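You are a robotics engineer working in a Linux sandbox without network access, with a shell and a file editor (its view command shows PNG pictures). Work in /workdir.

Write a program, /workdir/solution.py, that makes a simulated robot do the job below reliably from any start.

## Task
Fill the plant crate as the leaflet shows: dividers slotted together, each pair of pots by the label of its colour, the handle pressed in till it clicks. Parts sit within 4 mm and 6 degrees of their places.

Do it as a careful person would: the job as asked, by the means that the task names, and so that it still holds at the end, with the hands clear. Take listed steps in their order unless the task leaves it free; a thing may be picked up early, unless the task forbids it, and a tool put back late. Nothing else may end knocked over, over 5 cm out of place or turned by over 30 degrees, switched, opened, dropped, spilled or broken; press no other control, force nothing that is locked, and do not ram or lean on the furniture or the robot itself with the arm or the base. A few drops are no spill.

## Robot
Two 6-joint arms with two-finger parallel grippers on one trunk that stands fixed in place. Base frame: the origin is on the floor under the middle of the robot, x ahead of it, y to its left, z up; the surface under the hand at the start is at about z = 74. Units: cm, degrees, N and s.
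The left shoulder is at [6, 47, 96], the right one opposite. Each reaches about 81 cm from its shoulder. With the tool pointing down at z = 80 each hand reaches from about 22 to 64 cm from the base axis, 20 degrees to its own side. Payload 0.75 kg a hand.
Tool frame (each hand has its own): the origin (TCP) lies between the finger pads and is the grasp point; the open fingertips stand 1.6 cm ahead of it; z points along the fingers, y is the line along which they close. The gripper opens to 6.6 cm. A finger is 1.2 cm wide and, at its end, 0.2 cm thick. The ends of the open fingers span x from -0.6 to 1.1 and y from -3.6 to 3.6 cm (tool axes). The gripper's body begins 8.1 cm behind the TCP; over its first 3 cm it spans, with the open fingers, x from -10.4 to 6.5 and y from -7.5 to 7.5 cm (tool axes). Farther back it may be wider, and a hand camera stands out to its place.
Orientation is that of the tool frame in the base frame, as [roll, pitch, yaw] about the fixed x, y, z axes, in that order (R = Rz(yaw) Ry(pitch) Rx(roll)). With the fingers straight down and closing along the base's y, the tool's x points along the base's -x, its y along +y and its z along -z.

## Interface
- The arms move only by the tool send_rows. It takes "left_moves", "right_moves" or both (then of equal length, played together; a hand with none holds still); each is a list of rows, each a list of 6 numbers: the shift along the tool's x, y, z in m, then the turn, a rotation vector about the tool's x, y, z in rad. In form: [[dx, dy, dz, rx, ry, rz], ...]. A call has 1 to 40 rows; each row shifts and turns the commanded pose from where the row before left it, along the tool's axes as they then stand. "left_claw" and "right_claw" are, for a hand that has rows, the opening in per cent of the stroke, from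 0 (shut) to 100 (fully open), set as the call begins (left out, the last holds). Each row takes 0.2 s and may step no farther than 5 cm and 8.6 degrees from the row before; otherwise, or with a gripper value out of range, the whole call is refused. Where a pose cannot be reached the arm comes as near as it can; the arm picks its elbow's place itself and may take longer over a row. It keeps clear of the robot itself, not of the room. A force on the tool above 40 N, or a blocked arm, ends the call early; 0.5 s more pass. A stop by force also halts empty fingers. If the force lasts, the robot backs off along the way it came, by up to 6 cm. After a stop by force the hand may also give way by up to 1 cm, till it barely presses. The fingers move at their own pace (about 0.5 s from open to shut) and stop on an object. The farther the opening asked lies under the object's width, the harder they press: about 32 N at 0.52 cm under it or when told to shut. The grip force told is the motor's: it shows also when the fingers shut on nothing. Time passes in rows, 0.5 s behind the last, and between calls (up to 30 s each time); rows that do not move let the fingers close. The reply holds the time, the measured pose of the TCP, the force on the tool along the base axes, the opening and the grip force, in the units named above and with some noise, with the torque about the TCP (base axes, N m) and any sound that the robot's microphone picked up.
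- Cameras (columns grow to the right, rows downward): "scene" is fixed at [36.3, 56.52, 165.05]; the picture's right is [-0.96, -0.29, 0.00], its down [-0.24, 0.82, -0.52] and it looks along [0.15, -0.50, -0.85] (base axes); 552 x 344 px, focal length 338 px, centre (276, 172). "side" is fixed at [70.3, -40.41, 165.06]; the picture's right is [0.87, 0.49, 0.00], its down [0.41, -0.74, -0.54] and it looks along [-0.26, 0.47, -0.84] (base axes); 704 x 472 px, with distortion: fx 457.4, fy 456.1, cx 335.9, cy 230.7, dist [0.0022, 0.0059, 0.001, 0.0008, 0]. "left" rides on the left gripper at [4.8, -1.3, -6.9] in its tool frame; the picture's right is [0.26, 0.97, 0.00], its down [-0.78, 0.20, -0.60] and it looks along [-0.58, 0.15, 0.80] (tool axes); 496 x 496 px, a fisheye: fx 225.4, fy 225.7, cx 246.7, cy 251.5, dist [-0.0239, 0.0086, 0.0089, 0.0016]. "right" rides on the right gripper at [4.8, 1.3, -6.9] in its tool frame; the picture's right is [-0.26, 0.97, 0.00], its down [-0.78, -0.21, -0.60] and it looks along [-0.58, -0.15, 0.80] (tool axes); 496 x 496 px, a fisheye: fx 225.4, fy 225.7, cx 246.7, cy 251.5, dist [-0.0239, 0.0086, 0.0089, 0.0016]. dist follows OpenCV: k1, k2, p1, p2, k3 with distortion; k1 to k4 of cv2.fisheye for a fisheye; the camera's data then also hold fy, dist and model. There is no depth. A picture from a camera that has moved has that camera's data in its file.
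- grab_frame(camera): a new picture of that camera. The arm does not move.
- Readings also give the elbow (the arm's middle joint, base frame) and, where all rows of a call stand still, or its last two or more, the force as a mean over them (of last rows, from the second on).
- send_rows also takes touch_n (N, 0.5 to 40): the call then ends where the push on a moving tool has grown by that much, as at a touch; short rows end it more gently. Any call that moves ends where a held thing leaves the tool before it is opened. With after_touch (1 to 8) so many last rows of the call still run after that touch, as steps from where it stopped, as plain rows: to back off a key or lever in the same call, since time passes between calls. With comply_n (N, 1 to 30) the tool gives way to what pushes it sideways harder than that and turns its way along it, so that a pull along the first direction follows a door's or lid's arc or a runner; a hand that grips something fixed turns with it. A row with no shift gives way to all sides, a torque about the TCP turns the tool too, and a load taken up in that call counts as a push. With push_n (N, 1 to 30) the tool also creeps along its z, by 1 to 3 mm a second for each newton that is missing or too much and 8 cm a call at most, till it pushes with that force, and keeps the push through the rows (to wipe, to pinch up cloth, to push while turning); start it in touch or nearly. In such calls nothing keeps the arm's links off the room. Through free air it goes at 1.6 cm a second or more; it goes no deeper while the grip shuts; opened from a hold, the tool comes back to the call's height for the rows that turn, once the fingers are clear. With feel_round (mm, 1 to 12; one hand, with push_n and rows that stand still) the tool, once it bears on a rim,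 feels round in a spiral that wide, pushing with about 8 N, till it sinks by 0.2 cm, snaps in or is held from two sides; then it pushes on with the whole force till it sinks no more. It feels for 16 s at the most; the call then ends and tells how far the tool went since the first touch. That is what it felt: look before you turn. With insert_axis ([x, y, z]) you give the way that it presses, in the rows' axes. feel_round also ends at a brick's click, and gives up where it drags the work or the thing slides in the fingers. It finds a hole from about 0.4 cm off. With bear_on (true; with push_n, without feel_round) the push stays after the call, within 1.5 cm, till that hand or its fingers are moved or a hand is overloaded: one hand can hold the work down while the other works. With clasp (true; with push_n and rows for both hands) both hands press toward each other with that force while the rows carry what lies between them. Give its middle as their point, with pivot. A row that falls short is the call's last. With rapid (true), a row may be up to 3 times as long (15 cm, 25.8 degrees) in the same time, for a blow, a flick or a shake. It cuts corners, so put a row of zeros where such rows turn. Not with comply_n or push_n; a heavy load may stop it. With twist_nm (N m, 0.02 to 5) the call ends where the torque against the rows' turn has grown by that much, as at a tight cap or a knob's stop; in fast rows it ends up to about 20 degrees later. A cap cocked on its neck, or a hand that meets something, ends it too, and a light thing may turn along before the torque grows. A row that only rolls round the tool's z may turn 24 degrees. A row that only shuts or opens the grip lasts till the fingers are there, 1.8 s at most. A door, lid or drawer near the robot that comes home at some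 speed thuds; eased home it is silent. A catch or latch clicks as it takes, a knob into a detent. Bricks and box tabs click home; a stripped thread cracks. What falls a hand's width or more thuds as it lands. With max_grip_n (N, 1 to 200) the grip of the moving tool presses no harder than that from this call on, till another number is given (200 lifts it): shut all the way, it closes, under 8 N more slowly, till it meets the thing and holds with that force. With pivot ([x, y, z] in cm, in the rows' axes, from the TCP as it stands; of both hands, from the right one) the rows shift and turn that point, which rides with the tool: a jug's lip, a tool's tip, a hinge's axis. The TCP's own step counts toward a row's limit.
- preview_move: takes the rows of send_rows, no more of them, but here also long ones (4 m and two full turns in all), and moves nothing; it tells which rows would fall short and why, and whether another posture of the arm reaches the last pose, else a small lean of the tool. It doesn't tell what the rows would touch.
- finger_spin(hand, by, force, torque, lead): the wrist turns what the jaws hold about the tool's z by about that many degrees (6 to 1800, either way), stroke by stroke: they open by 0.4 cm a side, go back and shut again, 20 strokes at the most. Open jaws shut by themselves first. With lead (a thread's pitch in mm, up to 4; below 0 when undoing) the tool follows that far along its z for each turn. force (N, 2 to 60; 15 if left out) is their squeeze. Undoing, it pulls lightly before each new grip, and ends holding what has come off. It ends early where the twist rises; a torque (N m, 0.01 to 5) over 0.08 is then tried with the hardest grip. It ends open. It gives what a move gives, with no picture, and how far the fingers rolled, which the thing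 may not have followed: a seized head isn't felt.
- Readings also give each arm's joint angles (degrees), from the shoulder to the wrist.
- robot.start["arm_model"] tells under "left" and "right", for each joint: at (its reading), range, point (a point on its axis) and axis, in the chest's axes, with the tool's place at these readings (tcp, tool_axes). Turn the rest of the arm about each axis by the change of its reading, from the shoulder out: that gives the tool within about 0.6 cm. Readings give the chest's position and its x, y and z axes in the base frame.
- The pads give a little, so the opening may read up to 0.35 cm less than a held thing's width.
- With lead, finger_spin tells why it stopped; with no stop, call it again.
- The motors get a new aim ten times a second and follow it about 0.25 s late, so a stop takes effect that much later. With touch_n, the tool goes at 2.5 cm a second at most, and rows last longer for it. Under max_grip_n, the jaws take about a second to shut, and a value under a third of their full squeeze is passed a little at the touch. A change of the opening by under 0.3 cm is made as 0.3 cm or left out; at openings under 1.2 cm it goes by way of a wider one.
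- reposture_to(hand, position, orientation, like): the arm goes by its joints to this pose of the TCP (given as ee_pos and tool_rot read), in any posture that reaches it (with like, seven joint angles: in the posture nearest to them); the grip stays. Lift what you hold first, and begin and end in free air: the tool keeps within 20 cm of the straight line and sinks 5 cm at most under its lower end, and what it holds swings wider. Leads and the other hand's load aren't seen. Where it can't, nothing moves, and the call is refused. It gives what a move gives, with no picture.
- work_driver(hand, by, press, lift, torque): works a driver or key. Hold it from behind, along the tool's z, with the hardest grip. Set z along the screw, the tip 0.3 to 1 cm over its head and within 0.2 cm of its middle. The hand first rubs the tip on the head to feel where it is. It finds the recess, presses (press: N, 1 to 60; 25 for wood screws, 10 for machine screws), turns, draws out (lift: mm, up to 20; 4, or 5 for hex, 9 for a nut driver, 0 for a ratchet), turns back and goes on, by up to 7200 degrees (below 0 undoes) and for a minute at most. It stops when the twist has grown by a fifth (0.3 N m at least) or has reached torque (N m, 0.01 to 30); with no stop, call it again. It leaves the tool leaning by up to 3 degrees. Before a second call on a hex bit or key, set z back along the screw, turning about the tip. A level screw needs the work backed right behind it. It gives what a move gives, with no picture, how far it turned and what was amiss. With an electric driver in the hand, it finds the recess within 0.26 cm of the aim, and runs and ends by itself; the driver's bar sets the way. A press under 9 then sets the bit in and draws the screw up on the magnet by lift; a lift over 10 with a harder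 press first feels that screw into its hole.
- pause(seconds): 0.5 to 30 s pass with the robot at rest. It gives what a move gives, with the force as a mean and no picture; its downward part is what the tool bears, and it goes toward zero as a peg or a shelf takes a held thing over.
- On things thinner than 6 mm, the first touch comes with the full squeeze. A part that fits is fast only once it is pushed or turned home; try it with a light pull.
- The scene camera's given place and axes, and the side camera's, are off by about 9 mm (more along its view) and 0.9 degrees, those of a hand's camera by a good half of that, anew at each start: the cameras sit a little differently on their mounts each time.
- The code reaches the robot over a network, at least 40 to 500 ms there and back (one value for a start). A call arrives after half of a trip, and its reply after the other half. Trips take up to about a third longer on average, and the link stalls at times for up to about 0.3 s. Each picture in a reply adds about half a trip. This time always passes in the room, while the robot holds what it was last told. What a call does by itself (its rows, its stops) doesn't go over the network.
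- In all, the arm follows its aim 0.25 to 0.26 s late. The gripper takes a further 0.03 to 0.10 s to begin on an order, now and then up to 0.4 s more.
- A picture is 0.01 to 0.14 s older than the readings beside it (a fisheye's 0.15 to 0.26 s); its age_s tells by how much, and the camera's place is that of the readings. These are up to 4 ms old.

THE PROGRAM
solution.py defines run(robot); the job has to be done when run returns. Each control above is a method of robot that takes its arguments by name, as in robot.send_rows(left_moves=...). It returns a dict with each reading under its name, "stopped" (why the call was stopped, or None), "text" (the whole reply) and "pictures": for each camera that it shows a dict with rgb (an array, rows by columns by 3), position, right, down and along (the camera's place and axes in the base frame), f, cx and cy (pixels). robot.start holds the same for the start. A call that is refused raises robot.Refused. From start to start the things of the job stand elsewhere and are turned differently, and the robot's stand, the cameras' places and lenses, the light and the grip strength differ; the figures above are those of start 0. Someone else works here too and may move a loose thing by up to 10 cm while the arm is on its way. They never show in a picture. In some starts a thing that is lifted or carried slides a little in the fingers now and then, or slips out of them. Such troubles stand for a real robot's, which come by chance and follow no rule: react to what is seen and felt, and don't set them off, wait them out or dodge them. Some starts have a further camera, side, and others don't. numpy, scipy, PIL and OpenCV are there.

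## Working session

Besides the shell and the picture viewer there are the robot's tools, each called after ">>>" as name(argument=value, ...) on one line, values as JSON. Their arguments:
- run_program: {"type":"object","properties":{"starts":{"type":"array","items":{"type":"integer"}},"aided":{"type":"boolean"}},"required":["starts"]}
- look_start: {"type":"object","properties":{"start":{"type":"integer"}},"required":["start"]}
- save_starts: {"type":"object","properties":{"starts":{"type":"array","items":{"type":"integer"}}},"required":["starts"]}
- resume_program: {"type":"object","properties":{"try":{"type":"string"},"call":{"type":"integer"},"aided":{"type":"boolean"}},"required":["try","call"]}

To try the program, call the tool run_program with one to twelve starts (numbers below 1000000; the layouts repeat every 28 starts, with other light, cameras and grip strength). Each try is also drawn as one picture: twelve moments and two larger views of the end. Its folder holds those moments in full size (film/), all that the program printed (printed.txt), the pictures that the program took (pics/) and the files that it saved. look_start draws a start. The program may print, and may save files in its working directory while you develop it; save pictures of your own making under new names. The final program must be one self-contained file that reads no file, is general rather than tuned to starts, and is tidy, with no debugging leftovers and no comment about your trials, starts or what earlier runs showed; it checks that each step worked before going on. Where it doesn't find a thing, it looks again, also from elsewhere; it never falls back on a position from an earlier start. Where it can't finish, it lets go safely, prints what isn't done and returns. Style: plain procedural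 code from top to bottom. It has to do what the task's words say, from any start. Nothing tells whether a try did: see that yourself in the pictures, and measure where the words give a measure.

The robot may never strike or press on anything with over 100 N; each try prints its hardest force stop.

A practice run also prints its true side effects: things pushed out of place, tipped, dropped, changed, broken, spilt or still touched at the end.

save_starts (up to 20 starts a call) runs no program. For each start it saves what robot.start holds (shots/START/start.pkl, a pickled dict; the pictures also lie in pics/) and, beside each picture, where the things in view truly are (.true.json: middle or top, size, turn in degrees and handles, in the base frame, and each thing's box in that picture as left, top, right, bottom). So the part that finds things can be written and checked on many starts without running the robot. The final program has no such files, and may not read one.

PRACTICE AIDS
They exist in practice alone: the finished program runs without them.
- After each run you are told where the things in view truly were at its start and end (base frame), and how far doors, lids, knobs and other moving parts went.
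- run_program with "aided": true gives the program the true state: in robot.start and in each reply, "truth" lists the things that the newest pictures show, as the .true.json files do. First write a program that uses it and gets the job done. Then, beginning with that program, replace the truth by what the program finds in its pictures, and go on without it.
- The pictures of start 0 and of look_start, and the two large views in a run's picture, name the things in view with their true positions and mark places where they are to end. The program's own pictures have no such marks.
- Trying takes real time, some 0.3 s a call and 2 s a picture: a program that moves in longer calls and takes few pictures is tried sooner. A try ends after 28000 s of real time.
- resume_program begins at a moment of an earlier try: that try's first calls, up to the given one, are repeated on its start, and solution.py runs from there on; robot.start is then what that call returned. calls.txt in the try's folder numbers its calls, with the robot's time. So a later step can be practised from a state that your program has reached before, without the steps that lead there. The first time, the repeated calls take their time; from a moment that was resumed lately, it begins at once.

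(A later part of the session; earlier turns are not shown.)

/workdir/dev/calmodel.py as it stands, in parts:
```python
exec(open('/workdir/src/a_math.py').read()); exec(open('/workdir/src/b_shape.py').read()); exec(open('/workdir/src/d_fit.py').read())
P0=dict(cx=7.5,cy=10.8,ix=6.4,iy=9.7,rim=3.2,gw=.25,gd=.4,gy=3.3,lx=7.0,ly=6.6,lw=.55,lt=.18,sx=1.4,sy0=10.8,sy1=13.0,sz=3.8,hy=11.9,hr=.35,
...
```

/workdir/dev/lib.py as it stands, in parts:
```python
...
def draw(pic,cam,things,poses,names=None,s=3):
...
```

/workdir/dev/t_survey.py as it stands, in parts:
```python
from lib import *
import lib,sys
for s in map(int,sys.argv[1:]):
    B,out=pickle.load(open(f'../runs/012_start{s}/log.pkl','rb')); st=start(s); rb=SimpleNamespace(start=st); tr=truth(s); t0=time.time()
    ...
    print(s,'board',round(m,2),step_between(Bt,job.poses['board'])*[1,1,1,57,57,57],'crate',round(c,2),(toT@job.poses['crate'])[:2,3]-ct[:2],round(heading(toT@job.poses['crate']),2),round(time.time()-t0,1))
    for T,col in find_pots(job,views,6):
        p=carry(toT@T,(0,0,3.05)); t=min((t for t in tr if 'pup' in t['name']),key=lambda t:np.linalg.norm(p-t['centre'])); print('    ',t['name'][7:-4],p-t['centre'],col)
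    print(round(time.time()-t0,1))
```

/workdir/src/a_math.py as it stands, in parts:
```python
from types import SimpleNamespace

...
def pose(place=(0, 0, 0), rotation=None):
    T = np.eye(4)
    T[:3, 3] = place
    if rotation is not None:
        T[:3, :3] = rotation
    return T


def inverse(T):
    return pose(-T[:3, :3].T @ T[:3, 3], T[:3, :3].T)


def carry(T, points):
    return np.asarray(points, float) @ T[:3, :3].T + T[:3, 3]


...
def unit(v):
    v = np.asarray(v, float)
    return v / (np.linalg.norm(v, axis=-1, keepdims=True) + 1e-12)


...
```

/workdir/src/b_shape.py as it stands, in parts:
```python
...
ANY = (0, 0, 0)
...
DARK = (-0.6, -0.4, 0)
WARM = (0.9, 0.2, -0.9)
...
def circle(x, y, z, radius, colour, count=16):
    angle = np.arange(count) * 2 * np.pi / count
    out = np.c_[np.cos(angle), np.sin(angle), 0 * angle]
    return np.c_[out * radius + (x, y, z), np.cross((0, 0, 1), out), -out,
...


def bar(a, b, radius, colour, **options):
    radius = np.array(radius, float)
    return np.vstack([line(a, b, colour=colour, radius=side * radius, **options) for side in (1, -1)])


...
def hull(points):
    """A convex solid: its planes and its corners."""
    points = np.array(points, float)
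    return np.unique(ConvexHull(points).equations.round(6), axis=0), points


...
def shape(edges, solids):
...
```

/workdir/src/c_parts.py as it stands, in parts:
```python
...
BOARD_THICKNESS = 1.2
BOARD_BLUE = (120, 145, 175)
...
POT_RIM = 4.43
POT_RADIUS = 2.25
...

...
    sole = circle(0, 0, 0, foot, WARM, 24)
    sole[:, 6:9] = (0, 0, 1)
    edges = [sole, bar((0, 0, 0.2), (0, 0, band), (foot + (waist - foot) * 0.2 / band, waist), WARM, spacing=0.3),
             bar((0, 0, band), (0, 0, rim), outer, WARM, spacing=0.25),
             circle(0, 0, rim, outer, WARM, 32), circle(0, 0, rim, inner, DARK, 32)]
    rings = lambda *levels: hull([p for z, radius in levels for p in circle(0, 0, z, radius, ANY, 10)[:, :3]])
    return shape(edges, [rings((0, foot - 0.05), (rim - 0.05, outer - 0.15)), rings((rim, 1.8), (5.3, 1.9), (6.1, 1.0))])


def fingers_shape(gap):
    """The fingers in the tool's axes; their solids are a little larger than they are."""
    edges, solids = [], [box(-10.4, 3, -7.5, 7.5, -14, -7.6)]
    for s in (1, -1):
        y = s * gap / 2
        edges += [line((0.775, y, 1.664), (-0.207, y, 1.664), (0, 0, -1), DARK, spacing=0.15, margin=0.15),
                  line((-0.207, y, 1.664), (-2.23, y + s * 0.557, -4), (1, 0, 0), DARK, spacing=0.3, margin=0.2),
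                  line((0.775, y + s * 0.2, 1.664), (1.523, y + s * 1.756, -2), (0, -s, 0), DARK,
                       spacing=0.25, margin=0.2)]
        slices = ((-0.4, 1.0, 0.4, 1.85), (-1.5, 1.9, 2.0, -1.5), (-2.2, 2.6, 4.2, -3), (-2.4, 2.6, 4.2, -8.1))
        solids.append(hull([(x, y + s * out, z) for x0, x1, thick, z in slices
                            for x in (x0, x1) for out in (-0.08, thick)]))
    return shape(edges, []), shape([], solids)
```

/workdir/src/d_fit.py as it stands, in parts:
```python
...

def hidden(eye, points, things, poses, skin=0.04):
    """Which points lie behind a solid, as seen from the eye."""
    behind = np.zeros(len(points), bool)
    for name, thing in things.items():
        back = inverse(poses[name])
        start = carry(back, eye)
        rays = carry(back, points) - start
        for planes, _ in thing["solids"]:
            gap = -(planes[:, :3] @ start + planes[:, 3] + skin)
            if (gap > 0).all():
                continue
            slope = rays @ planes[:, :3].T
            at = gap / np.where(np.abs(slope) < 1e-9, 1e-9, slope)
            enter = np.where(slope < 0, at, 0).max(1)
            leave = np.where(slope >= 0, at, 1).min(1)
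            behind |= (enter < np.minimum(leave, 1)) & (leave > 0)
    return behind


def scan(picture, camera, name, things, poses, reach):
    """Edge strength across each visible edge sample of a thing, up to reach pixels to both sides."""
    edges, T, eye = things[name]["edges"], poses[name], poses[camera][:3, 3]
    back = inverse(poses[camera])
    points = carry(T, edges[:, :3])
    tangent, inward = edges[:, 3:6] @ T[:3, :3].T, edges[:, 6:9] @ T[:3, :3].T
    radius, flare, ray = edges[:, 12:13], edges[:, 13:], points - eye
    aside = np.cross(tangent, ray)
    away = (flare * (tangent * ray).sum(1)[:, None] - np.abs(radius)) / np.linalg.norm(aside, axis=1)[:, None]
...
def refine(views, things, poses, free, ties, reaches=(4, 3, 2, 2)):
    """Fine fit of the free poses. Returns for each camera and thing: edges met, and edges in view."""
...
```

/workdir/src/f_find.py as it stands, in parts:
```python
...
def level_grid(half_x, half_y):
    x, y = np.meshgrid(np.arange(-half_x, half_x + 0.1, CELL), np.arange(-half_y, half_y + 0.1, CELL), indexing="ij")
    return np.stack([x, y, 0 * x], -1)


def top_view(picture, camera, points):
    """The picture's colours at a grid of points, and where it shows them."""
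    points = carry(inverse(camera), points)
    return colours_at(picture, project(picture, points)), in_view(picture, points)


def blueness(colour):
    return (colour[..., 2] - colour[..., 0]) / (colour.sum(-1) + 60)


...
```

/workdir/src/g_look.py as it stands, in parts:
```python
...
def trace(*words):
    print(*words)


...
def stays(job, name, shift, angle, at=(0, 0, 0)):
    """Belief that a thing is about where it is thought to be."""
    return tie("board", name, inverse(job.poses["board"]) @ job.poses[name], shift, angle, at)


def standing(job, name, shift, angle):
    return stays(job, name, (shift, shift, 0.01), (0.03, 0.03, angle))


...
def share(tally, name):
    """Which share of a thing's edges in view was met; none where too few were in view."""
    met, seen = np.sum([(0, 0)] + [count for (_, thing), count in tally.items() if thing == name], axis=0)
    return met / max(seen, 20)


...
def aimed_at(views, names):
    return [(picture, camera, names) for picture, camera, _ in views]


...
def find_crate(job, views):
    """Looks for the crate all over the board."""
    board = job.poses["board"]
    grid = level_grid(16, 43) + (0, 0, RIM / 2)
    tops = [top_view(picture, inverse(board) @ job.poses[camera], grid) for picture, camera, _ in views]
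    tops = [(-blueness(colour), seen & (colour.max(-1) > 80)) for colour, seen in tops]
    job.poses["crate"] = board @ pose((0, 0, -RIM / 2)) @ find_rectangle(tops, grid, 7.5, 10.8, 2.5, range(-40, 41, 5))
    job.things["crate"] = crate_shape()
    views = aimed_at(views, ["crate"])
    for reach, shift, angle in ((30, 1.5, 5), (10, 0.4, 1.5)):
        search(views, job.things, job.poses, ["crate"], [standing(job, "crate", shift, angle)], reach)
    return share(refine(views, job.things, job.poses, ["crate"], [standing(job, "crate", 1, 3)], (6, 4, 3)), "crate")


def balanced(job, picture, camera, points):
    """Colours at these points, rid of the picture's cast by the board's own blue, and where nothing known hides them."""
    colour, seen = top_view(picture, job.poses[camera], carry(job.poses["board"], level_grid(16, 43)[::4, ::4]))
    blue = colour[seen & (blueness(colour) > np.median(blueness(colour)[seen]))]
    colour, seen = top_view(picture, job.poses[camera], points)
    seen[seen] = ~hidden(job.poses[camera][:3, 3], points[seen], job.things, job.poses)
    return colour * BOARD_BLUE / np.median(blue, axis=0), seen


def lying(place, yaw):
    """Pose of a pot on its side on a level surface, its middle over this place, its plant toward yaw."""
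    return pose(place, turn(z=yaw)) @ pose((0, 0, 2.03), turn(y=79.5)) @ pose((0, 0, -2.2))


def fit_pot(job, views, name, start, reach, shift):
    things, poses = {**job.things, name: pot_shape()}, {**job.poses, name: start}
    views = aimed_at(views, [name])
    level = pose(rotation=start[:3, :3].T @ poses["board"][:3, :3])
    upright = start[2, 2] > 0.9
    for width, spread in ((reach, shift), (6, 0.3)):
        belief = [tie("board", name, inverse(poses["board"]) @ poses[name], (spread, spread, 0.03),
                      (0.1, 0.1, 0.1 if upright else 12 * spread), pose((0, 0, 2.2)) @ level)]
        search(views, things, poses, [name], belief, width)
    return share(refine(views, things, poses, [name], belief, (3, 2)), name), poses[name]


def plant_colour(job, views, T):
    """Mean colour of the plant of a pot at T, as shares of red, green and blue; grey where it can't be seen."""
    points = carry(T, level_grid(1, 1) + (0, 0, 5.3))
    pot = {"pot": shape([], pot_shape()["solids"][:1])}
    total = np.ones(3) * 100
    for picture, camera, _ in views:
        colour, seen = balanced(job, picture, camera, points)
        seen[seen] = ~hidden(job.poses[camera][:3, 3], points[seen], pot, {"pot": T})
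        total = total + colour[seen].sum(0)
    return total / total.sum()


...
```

```bash
cd /workdir; python - <<'EOF'
s=open('src/d_fit.py').read()
a=s.index('def hidden('); b=s.index('def scan(')
s=s[:a]+'''def hidden(eye, points, things, poses, skin=0.04):
    """Which points lie behind a solid, shrunk by the skin, as seen from the eye."""
    behind = np.zeros(len(points), bool)
    ways = unit(points - eye)
    for name, thing in things.items():
        to_middle = carry(poses[name], thing["middle"]) - eye
        near = np.flatnonzero(to_middle @ to_middle - (ways @ to_middle) ** 2 < (thing["size"] + 1) ** 2)
        if not len(near):
            continue
        back = inverse(poses[name])
        start = carry(back, eye)
        rays = carry(back, points[near]) - start
        for planes, _ in thing["solids"]:
            gap = -(planes[:, :3] @ start + planes[:, 3] + skin)
            if (gap > 0).all():
                continue
            slope = rays @ planes[:, :3].T
            at = gap / np.where(np.abs(slope) < 1e-9, 1e-9, slope)
            enter = np.where(slope < 0, at, 0).max(1)
            leave = np.where(slope >= 0, at, 1).min(1)
            behind[near] |= enter < np.minimum(leave, 1)
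    return behind


'''+s[b:]
open('src/d_fit.py','w').write(s)
s=open('src/b_shape.py').read()
s=s.replace('''    return {"edges": np.vstack(edges) if len(edges) else np.zeros((0, 14)), "solids": solids}''','''    corners = np.vstack([points for _, points in solids] or [np.zeros(3)])
    middle = (corners.min(0) + corners.max(0)) / 2
    return {"edges": np.vstack(edges or [np.zeros((0, 14))]), "solids": solids,
            "middle": middle, "size": np.linalg.norm(corners - middle, axis=1).max()}''')
open('src/b_shape.py','w').write(s)
s=open('src/c_parts.py').read()
s=s.replace("def pot_shape(foot=1.63, waist=2.25, band=3.38, rim=POT_RIM, outer=POT_RADIUS, inner=1.98):","def pot_shape():")
a=s.index('def pot_shape'); b=s.index('def fingers_shape')
s=s[:a]+'''def pot_shape():
    sole = circle(0, 0, 0, 1.63, WARM, 24)
    sole[:, 6:9] = (0, 0, 1)
    edges = [sole, bar((0, 0, 0.2), (0, 0, 3.38), (1.67, POT_RADIUS), WARM, spacing=0.3),
             bar((0, 0, 3.38), (0, 0, POT_RIM), POT_RADIUS, WARM, spacing=0.25),
             circle(0, 0, POT_RIM, POT_RADIUS, WARM, 32), circle(0, 0, POT_RIM, 1.98, DARK, 32)]
    clay, plant = ((0, 1.58), (3.4, 2.15), (POT_RIM - 0.05, 2.15)), ((POT_RIM, 1.8), (5.3, 1.9), (6.1, 1.0))
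    return shape(edges, [hull([point for z, radius in rings for point in circle(0, 0, z, radius, ANY, 10)[:, :3]])
                         for rings in (clay, plant)])


'''+s[b:]
s=s.replace('def pot_shape','@lru_cache\ndef pot_shape').replace('def fingers_shape','@lru_cache\ndef fingers_shape')
open('src/c_parts.py','w').write(s)
s=open('src/a_math.py').read()
s=s.replace("from types import","from functools import lru_cache\nfrom types import")
open('src/a_math.py','w').write(s)
s=open('src/g_look.py').read()
a=s.index('def balanced'); b=s.index('def lying')
s=s[:a]+'''def balanced(job, picture, camera, points):
    """Colours at these points, rid of the picture's cast by way of the board's blue, and where they are in view."""
    colour, seen = top_view(picture, job.poses[camera], carry(job.poses["board"], level_grid(16, 43)[::4, ::4]))
    blue = colour[seen & (blueness(colour) >= np.median(blueness(colour)[seen]))]
    colour, seen = top_view(picture, job.poses[camera], points)
    return colour * BOARD_BLUE / np.median(blue, axis=0), seen


def covered(eye, points, things, poses):
    """Which of these points have one of the things in front of them or right behind."""
    beyond = points + 8 * unit(points - eye)
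    return hidden(eye, beyond.reshape(-1, 3), things, poses, -0.5).reshape(points.shape[:-1])


'''+s[b:]
a=s.index('def plant_colour')
s=s[:a]+'''def tints(colour):
    """How far a balanced colour is that of a purple, green or yellow plant, or of clay: each from 0 to 1."""
    red, green, blue = np.moveaxis((colour + 5) / (colour + 5).sum(-1, keepdims=True), -1, 0)
    lead = [np.minimum(red, blue - 0.02) - green, green - np.maximum(red, blue) - 0.02,
            np.minimum(green - blue - 0.1, green - red + 0.12), np.minimum(red - green - 0.1, green - blue)]
    return np.clip(np.stack(lead, -1) / 0.03, 0, 1)


def tint_of(job, views, points, blind):
    """Votes for each of the three colours at these points, which the blind things may hide."""
    votes = np.zeros(3)
    for picture, camera, _ in views:
        colour, seen = balanced(job, picture, camera, points)
        seen[seen] = ~hidden(job.poses[camera][:3, 3], points[seen], *blind)
        votes += tints(colour[seen])[:, :3].sum(0)
    return votes


def find_pots(job, views, count):
    """Up to so many pots that aren't known yet: their poses, and the votes for their plants' colours."""
    board = job.poses["board"]
    spots = level_grid(26, 53)[::2, ::2]
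    grid = carry(board, spots + (0, 0, 3.3))
    eyes, signs, sights = [job.poses[camera][:3, 3] for _, camera, _ in views], [], []
    for eye, (picture, camera, _) in zip(eyes, views):
        colour, seen = balanced(job, picture, camera, grid)
        sights.append(seen & ~covered(eye, grid, job.things, job.poses))
        signs.append(tints(colour).max(-1) * sights[-1])
    found = []
    for _ in range(count + 8):
        merit = cv2.GaussianBlur(np.sum(signs, 0) / np.maximum(np.sum(sights, 0), 1), (0, 0), 1.4)
        at = np.unravel_index(np.argmax(merit), merit.shape)
        if len(found) == count or merit[at] < 0.15:
            break
        place = spots[at]
        floors = [z for z, possible in ((0, (np.abs(place[:2]) < (18, 45)).all()),
                                        (-BOARD_THICKNESS, (np.abs(place[:2]) > (15, 42)).any())) if possible]
        fits = [fit_pot(job, views, board @ pose(place + (0, 0, z)), 24, 1.3) for z in floors]
        if max(met for met, _ in fits) < 0.6:
            fits += [fit_pot(job, views, board @ lying(place + (0, 0, z), yaw), 20, 1.0)
                     for z in floors for yaw in range(0, 360, 45)]
        met, T = max(fits, key=lambda fit: fit[0])
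        middle = carry(T, (0, 0, 2.2))
        trace("  pot?", place[:2], round(merit[at], 2), round(met, 2), carry(inverse(board), middle), round(T[2, 2], 2))
        is_pot = met > 0.45 and all(np.linalg.norm(carry(other, (0, 0, 2.2)) - middle) > 3.5 for other, _ in found)
        if is_pot:
            clay = {"pot": shape([], pot_shape()["solids"][:1])}
            plant = np.vstack([level_grid(1.5, 1.5) * 0.8 + (0, 0, z) for z in (5, 5.8)])
            found.append((T, tint_of(job, views, carry(T, plant), ({**job.things, **clay}, {**job.poses, "pot": T}))))
        for eye, sign in zip(eyes, signs):
            sign[np.linalg.norm(spots - place, axis=-1) < 2] = 0
            sign[is_pot & covered(eye, grid, {"pot": pot_shape()}, {"pot": T})] = 0
    return found


'''
s=s.replace('''def fit_pot(job, views, name, start, reach, shift):
''','''def fit_pot(job, views, start, reach, shift):
    name = "pot"
''')
s=s.replace('''    return share(refine(views, job.things, job.poses, ["crate"], [standing(job, "crate", 1, 3)], (6, 4, 3)), "crate")
''','''    ties = [standing(job, "crate", 1, 3)] + [stays(job, camera, 0.3, 0.7) for _, camera, _ in views]
    tally = refine(aimed_at(views, ["board", "crate"]), job.things, job.poses, [t[1] for t in ties], ties, (6, 4, 3, 2))
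    return share(tally, "crate")
''')
open('src/g_look.py','w').write(s)
s=open('dev/t_survey.py').read()
s=s.replace("    for T,col in","    if len(sys.argv)==2: cv2.imwrite('m1.png',np.hstack([draw(p,c,job.things,job.poses,s=2)[:620][::-1,::-1] for p,c,_ in views]))\n    for T,col in").replace("for s in map","trace=lambda *a:0\nfor s in map").replace("import lib,sys","import lib,sys; lib.trace=lambda *a:0")
s=s.replace("print('    ',t['name'][7:-4],p-t['centre'],col)","print('',t['name'][7:-4],round(np.linalg.norm(p-t['centre']),2),col.round().astype(int),end=';')")
open('dev/t_survey.py','w').write(s)
EOF
cd dev; python t_survey.py 26 4 7 22 19 | sed 's/  */ /g'; python t_survey.py 14
```

```text
26 board 0.63 [ 0.67 0.2 -0.01 -0.02 -0.01 0.68] crate 0.82 [-0.05 0.04] -0.14 0.4
 yellow 0.21 [ 0 0 89]; purple 0.18 [80 0 0]; yellow 0.18 [ 0 0 95]; purple 0.18 [7 0 0]; green 0.1 [ 0 48 27]; green 0.22 [0 3 3];0.9
4 board 0.64 [ 0.45 -0.17 -0.03 0.03 0. 0.52] crate 0.92 [-0.04 -0.01] -0.14 0.4
 purple 0.22 [82 0 0]; green 0.21 [ 0 93 47]; purple 0.19 [85 0 0]; yellow 0.14 [ 0 0 89]; yellow 0.22 [ 0 0 91]; green 0.22 [ 0 89 51];0.6
7 board 0.79 [-0.13 0.33 -0.07 -0.04 -0.01 1.28] crate 0.72 [ 0.01 -0.01] -0.07 0.4
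 yellow 0.11 [ 0 6 83]; green 0.15 [ 0 91 46]; yellow 0.14 [ 0 1 95]; green 0.07 [ 0 80 48]; purple 0.16 [75 0 0];1.2
22 board 0.73 [ 0.36 -0.19 -0.06 0.04 -0.01 -0.32] crate 0.8 [-0.02 0.05] -0.07 0.4
 yellow 0.14 [ 0 0 89]; purple 0.07 [88 0 0]; yellow 0.14 [ 0 0 96]; green 0.14 [ 0 88 29]; green 0.09 [ 0 93 38]; purple 0.23 [4 0 0];0.5
19 board 0.61 [ 0.02 -0.19 0.03 0.03 -0.03 -0.07] crate 0.7 [0. 0.08] -0.07 0.4
 yellow 0.2 [ 0 0 90]; purple 0.05 [87 0 0]; green 0.44 [ 0 96 54]; yellow 0.25 [ 0 0 52]; purple 0.4 [79 0 0]; green 0.28 [ 0 88 23];0.5
14 board 0.63 [-0.02 -0.34 -0.02 -0.01 -0.01  1.35] crate 0.84 [-0.    0.04] -0.12 0.4
 purple 0.11 [85  0  0]; green 0.13 [ 0 91 61]; green 0.12 [ 0 94 63]; yellow 0.22 [0 0 5]; purple 0.16 [88  0  0];1.5
```

View /workdir/dev/m1.png

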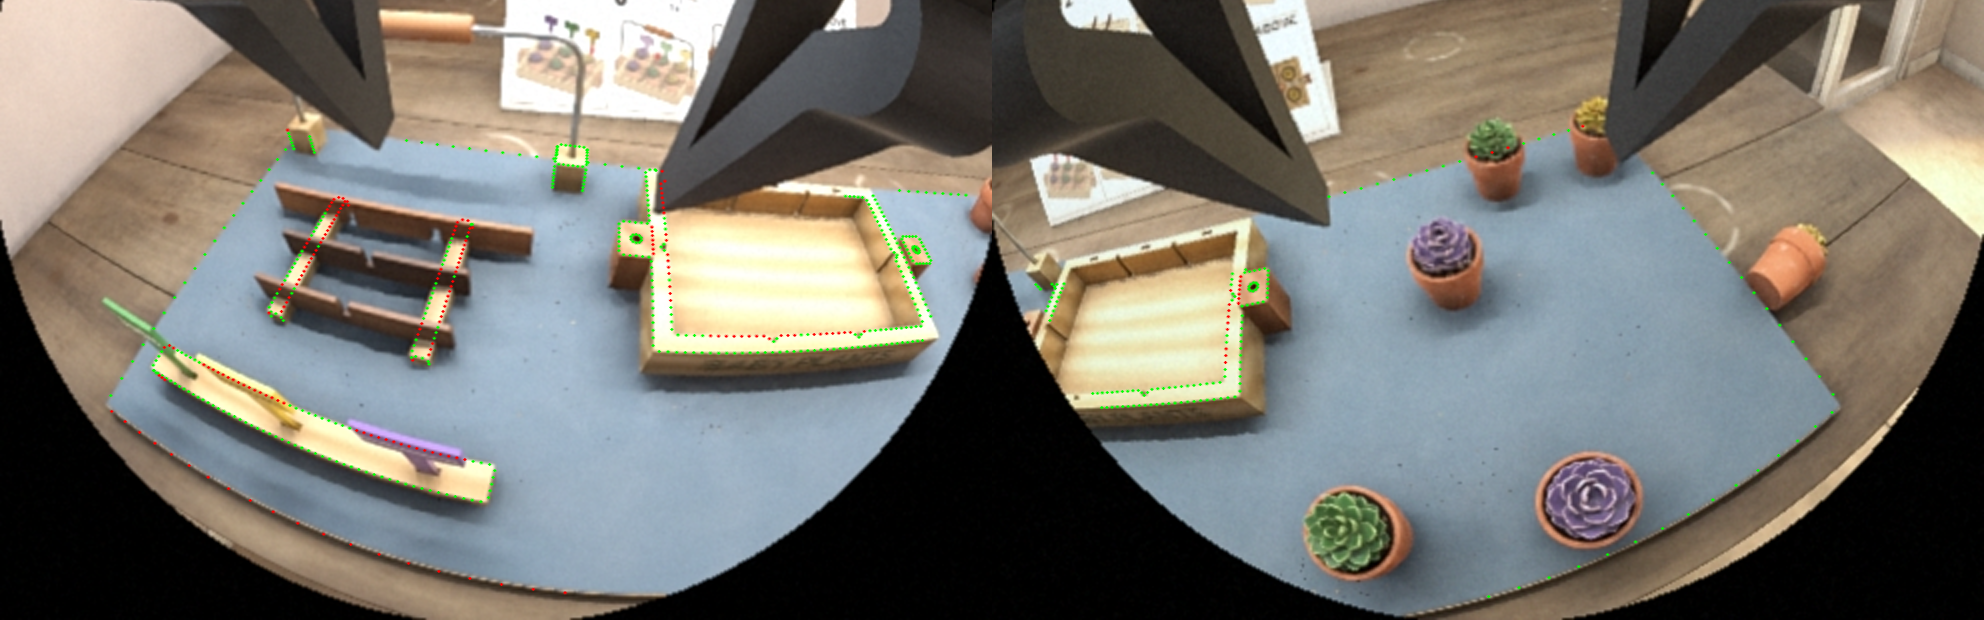

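```bash
cd /workdir; ls; ls src dev; wc -l src/*; cat src/a_math.py src/b_shape.py src/c_parts.py
```

```text
dev
pics
runs
shots
solution.py
src
start0
dev:
an1.py
an2.py
cal1.pkl
cal1.py
cal2.pkl
cal2.py
cal3.py
cal4.py
cal5.py
calmodel.py
cam.py
exp_base.py
kin.py
lib.py
m1.png
m2.png
m3.png
mont.py
o_004_002.png
o_004_005.png
o_004_007.png
o_004_011.png
o_004_013.png
o_004_017.png
o_004_019.png
o_004_024.png
o_004_026.png
o_004_029.png
o_004_031.png
o_004_035.png
o_004_037.png
o_004_039.png
o_004_043.png
o_004_045.png
o_004_049.png
o_007_005.png
o_007_007.png
o_007_010.png
o_007_013.png
o_007_015.png
o_007_018.png
o_007_020.png
o_007_023.png
o_007_025.png
o_007_027.png
o_007_030.png
o_007_032.png
o_007_035.png
o_007_039.png
o_007_041.png
o_007_044.png
o_007_046.png
o_007_050.png
o_007_052.png
o_007_055.png
o_007_057.png
o_007_059.png
o_007_063.png
o_007_066.png
o_007_068.png
o_007_072.png
o_007_075.png
o_007_079.png
o_007_081.png
o_007_084.png
o_007_086.png
o_007_089.png
o_007_091.png
t_board.py
t_survey.py
tab.py
x1.py
x2.py

src:
a_math.py
b_shape.py
c_parts.py
d_fit.py
e_arm.py
f_find.py
g_look.py
   58 src/a_math.py
   72 src/b_shape.py
  102 src/c_parts.py
  199 src/d_fit.py
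  191 src/e_arm.py
   50 src/f_find.py
  196 src/g_look.py
  868 total
from functools import lru_cache
from types import SimpleNamespace

import numpy as np
import cv2
from scipy.spatial import ConvexHull
from scipy.spatial.transform import Rotation
from scipy.ndimage import gaussian_filter1d

# ---------------------------------------------------------------- poses (4 x 4, cm)


def turn(x=0.0, y=0.0, z=0.0):
    """Rotation by degrees about the fixed x, y and z axes."""
    return Rotation.from_euler("xyz", [x, y, z], degrees=True).as_matrix()


def pose(place=(0, 0, 0), rotation=None):
    T = np.eye(4)
    T[:3, 3] = place
    if rotation is not None:
        T[:3, :3] = rotation
    return T


def inverse(T):
    return pose(-T[:3, :3].T @ T[:3, 3], T[:3, :3].T)


def carry(T, points):
    return np.asarray(points, float) @ T[:3, :3].T + T[:3, 3]


def rotvec(R):
    return Rotation.from_matrix(R).as_rotvec()


def nudge(T, step):
    """T shifted by step[:3] and turned about its own origin by step[3:], in the outer axes."""
    return pose(T[:3, 3] + step[:3], Rotation.from_rotvec(step[3:]).as_matrix() @ T[:3, :3])


def step_between(A, B):
    return np.r_[B[:3, 3] - A[:3, 3], rotvec(B[:3, :3] @ A[:3, :3].T)]


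def heading(T):
    return np.degrees(np.arctan2(T[1, 0], T[0, 0]))


def unit(v):
    v = np.asarray(v, float)
    return v / (np.linalg.norm(v, axis=-1, keepdims=True) + 1e-12)


def skew(v):
    return np.array([[0, -v[2], v[1]], [v[2], 0, -v[0]], [-v[1], v[0], 0]])


# ---------------------------------------------------------------- shapes
# A shape has edges, which are looked for in pictures, and convex solids, which hide edges.
# An edge sample is a row: point, tangent, way into the face, colour weights, radius, flare.
# The weighted colour rises on the way in; zero weights take any change of colour.
# With a radius the sample is the outline of a round bar or cone about that point; its sign tells the side.

ANY = (0, 0, 0)
BRIGHT = (0.6, 0.4, 0)
DARK = (-0.6, -0.4, 0)
WARM = (0.9, 0.2, -0.9)
BLUE = (-1.2, 0, 1.2)
RED = (1.2, -1.2, 0)


def line(a, b, inward=(0, 0, 0), colour=ANY, radius=0.0, spacing=0.4, margin=0.1):
    a, b = np.array(a, float), np.array(b, float)
    length = np.linalg.norm(b - a)
    count = max(1, int(round(length / spacing)))
    free = max(0.0, 1 - 2 * margin / length)
    share = 0.5 + free * ((np.arange(count) + 0.5) / count - 0.5)
    radius = np.broadcast_to(radius, 2)
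    rows = np.tile(np.r_[a, unit(b - a), inward, colour, 0.0, np.diff(np.abs(radius)) / length], (count, 1))
    rows[:, :3] += share[:, None] * (b - a)
    rows[:, 12] = np.interp(share, [0, 1], radius)
    return rows


def outline(corners, normal, colour, closed=True, **options):
    """Border of a flat face whose corners run anticlockwise about its normal."""
    corners = np.array(corners, float)
    pairs = list(zip(corners, np.roll(corners, -1, axis=0)))
    return np.vstack([line(a, b, np.cross(normal, b - a), colour, **options)
                      for a, b in pairs[:None if closed else -1]])


def rectangle(x0, x1, y0, y1, z, colour, **options):
    return outline([(x0, y0, z), (x1, y0, z), (x1, y1, z), (x0, y1, z)], (0, 0, 1), colour, **options)


def circle(x, y, z, radius, colour, count=16):
    angle = np.arange(count) * 2 * np.pi / count
    out = np.c_[np.cos(angle), np.sin(angle), 0 * angle]
    return np.c_[out * radius + (x, y, z), np.cross((0, 0, 1), out), -out,
                 np.tile(colour, (count, 1)), np.zeros((count, 2))]


def bar(a, b, radius, colour, **options):
    radius = np.array(radius, float)
    return np.vstack([line(a, b, colour=colour, radius=side * radius, **options) for side in (1, -1)])


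def uprights(x0, x1, y0, y1, z0, z1, **options):
    return np.vstack([line((x, y, z0), (x, y, z1), **options) for x in (x0, x1) for y in (y0, y1)])


def hull(points):
    """A convex solid: its planes and its corners."""
    points = np.array(points, float)
    return np.unique(ConvexHull(points).equations.round(6), axis=0), points


def box(x0, x1, y0, y1, z0, z1):
    return hull([(x, y, z) for x in (x0, x1) for y in (y0, y1) for z in (z0, z1)])


def shape(edges, solids):
    corners = np.vstack([points for _, points in solids] or [np.zeros(3)])
    middle = (corners.min(0) + corners.max(0)) / 2
    return {"edges": np.vstack(edges or [np.zeros((0, 14))]), "solids": solids,
            "middle": middle, "size": np.linalg.norm(corners - middle, axis=1).max()}

# ---------------------------------------------------------------- the kit, each part in its own axes
# Board: origin in the middle of its top. Other parts: origin in the middle of their foot.
# x runs across a part, y along it, z up.

BOARD_TOP = 75.2
BOARD_THICKNESS = 1.2
BOARD_BLUE = (120, 145, 175)
RACK_Y = 28.5
RIM = 3.25
FLOOR = 0.6
POT_RIM = 4.43
POT_RADIUS = 2.25
HANDLE_BAR = 12.6
ROWS = {"purple": 6.6, "green": 0.0, "yellow": -6.6}


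def board_shape():
    edges, solids = [rectangle(-16, 16, -43, 43, 0, BLUE, spacing=1.5)], []
    blocks = [(-12, -10, 0, 10.5, 2.2)]
    blocks += [(-4.5, 6.5, y, 0.5, 1.3) for y in (-5, 5)] + [(11.8, 14.2, y, 1.2, 3.05) for y in (-11.9, 11.9)]
    for x0, x1, y, half, top in blocks:
        span = (x0, x1, RACK_Y + y - half, RACK_Y + y + half)
        edges += [rectangle(*span, top, BRIGHT), uprights(*span, 0.3, top)]
        solids.append(box(*span, 0, top))
    return shape(edges, solids)


def crate_shape():
    x, y, groove, deep = 6.41, 9.72, 0.26, 0.4
    half = [(-x, -y)]
    for at in (-3.3, 3.3):
        half += [(-x, at - groove), (-x - deep, at - groove), (-x - deep, at + groove), (-x, at + groove)]
    half += [(-x, y), (-groove, y), (-groove, y + deep), (groove, y + deep), (groove, y)]
    edges = [rectangle(-7.52, 7.52, -10.83, 10.83, RIM, BRIGHT, spacing=0.5),
             outline([(s * a, s * b, RIM) for s in (1, -1) for a, b in half], (0, 0, 1), BRIGHT, spacing=0.5)]
    edges += [rectangle(6.78, 7.16, at - 0.54, at + 0.54, RIM, DARK) for at in ROWS.values()]
    solids = []
    for s in (1, -1):
        socket = (-1.4, 1.4, *sorted((s * 10.84, s * 13.03)))
        edges += [rectangle(*socket, 3.85, BRIGHT), circle(0, s * 11.92, 3.85, 0.35, DARK, 10)]
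        solids += [box(*socket, 0, 3.85), box(s * x, s * 7.52, -10.83, 10.83, 0, RIM),
                   box(-7.52, 7.52, s * y, s * 10.83, 0, RIM)]
    return shape(edges, solids)


def plate(corners, thickness, pieces, colour):
    """A flat part from its outline in y and z; pieces are the boxes (y0, y1, z0, z1) that fill it."""
    edges = [outline([(x, y, z) for y, z in corners], (1, 0, 0), colour, spacing=0.25)
             for x in (-thickness / 2, thickness / 2)]
    edges += [line((-thickness / 2, y, z), (thickness / 2, y, z), spacing=0.1, margin=0.05) for y, z in corners]
    return shape(edges, [box(-thickness / 2, thickness / 2, *piece) for piece in pieces])


def divider_shape(half, notches, upward):
    root, mouth = 1.3, 2.6 * upward
    comb = [(at + side * 0.25, z) for at in notches for side, z in ((-1, mouth), (-1, root), (1, root), (1, mouth))]
    corners = [(-half, mouth)] + comb + [(half, mouth), (half, 2.6 - mouth), (-half, 2.6 - mouth)]
    teeth = np.reshape([-half] + [at + side * 0.25 for at in notches for side in (-1, 1)] + [half], (-1, 2))
    return plate(corners, 0.4, [(-half, half, root, 2.6 - mouth)] + [(*tooth, 0, 2.6) for tooth in teeth], ANY)


def label_shape():
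    half = [(0.5, 0), (0.5, 6.22), (2.1, 6.22), (2.1, 8.6)]
    return plate(half + [(-y, z) for y, z in half[::-1]], 0.29, [(-0.5, 0.5, 0, 6.3), (-2.1, 2.1, 6.22, 8.6)], ANY)


def handle_shape():
    edges = [bar((0, -3.7, HANDLE_BAR), (0, 3.7, HANDLE_BAR), 1.0, RED)]
    for s in (1, -1):
        edges += [bar((0, s * 11.9, 0.2), (0, s * 11.9, HANDLE_BAR - 2), 0.29, ANY),
                  bar((0, s * 4.5, HANDLE_BAR), (0, s * 9.9, HANDLE_BAR), 0.29, ANY)]
    return shape(edges, [box(-0.65, 0.65, -4, 4, HANDLE_BAR - 0.65, HANDLE_BAR + 0.65)])


@lru_cache
def pot_shape():
    sole = circle(0, 0, 0, 1.63, WARM, 24)
    sole[:, 6:9] = (0, 0, 1)
    edges = [sole, bar((0, 0, 0.2), (0, 0, 3.38), (1.67, POT_RADIUS), WARM, spacing=0.3),
             bar((0, 0, 3.38), (0, 0, POT_RIM), POT_RADIUS, WARM, spacing=0.25),
             circle(0, 0, POT_RIM, POT_RADIUS, WARM, 32), circle(0, 0, POT_RIM, 1.98, DARK, 32)]
    clay, plant = ((0, 1.58), (3.4, 2.15), (POT_RIM - 0.05, 2.15)), ((POT_RIM, 1.8), (5.3, 1.9), (6.1, 1.0))
    return shape(edges, [hull([point for z, radius in rings for point in circle(0, 0, z, radius, ANY, 10)[:, :3]])
                         for rings in (clay, plant)])


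@lru_cache
def fingers_shape(gap):
    """The fingers in the tool's axes; their solids are a little larger than they are."""
    edges, solids = [], [box(-10.4, 3, -7.5, 7.5, -14, -7.6)]
    for s in (1, -1):
        y = s * gap / 2
        edges += [line((0.775, y, 1.664), (-0.207, y, 1.664), (0, 0, -1), DARK, spacing=0.15, margin=0.15),
                  line((-0.207, y, 1.664), (-2.23, y + s * 0.557, -4), (1, 0, 0), DARK, spacing=0.3, margin=0.2),
                  line((0.775, y + s * 0.2, 1.664), (1.523, y + s * 1.756, -2), (0, -s, 0), DARK,
                       spacing=0.25, margin=0.2)]
        slices = ((-0.4, 1.0, 0.4, 1.85), (-1.5, 1.9, 2.0, -1.5), (-2.2, 2.6, 4.2, -3), (-2.4, 2.6, 4.2, -8.1))
        solids.append(hull([(x, y + s * out, z) for x0, x1, thick, z in slices
                            for x in (x0, x1) for out in (-0.08, thick)]))
    return shape(edges, []), shape([], solids)
```

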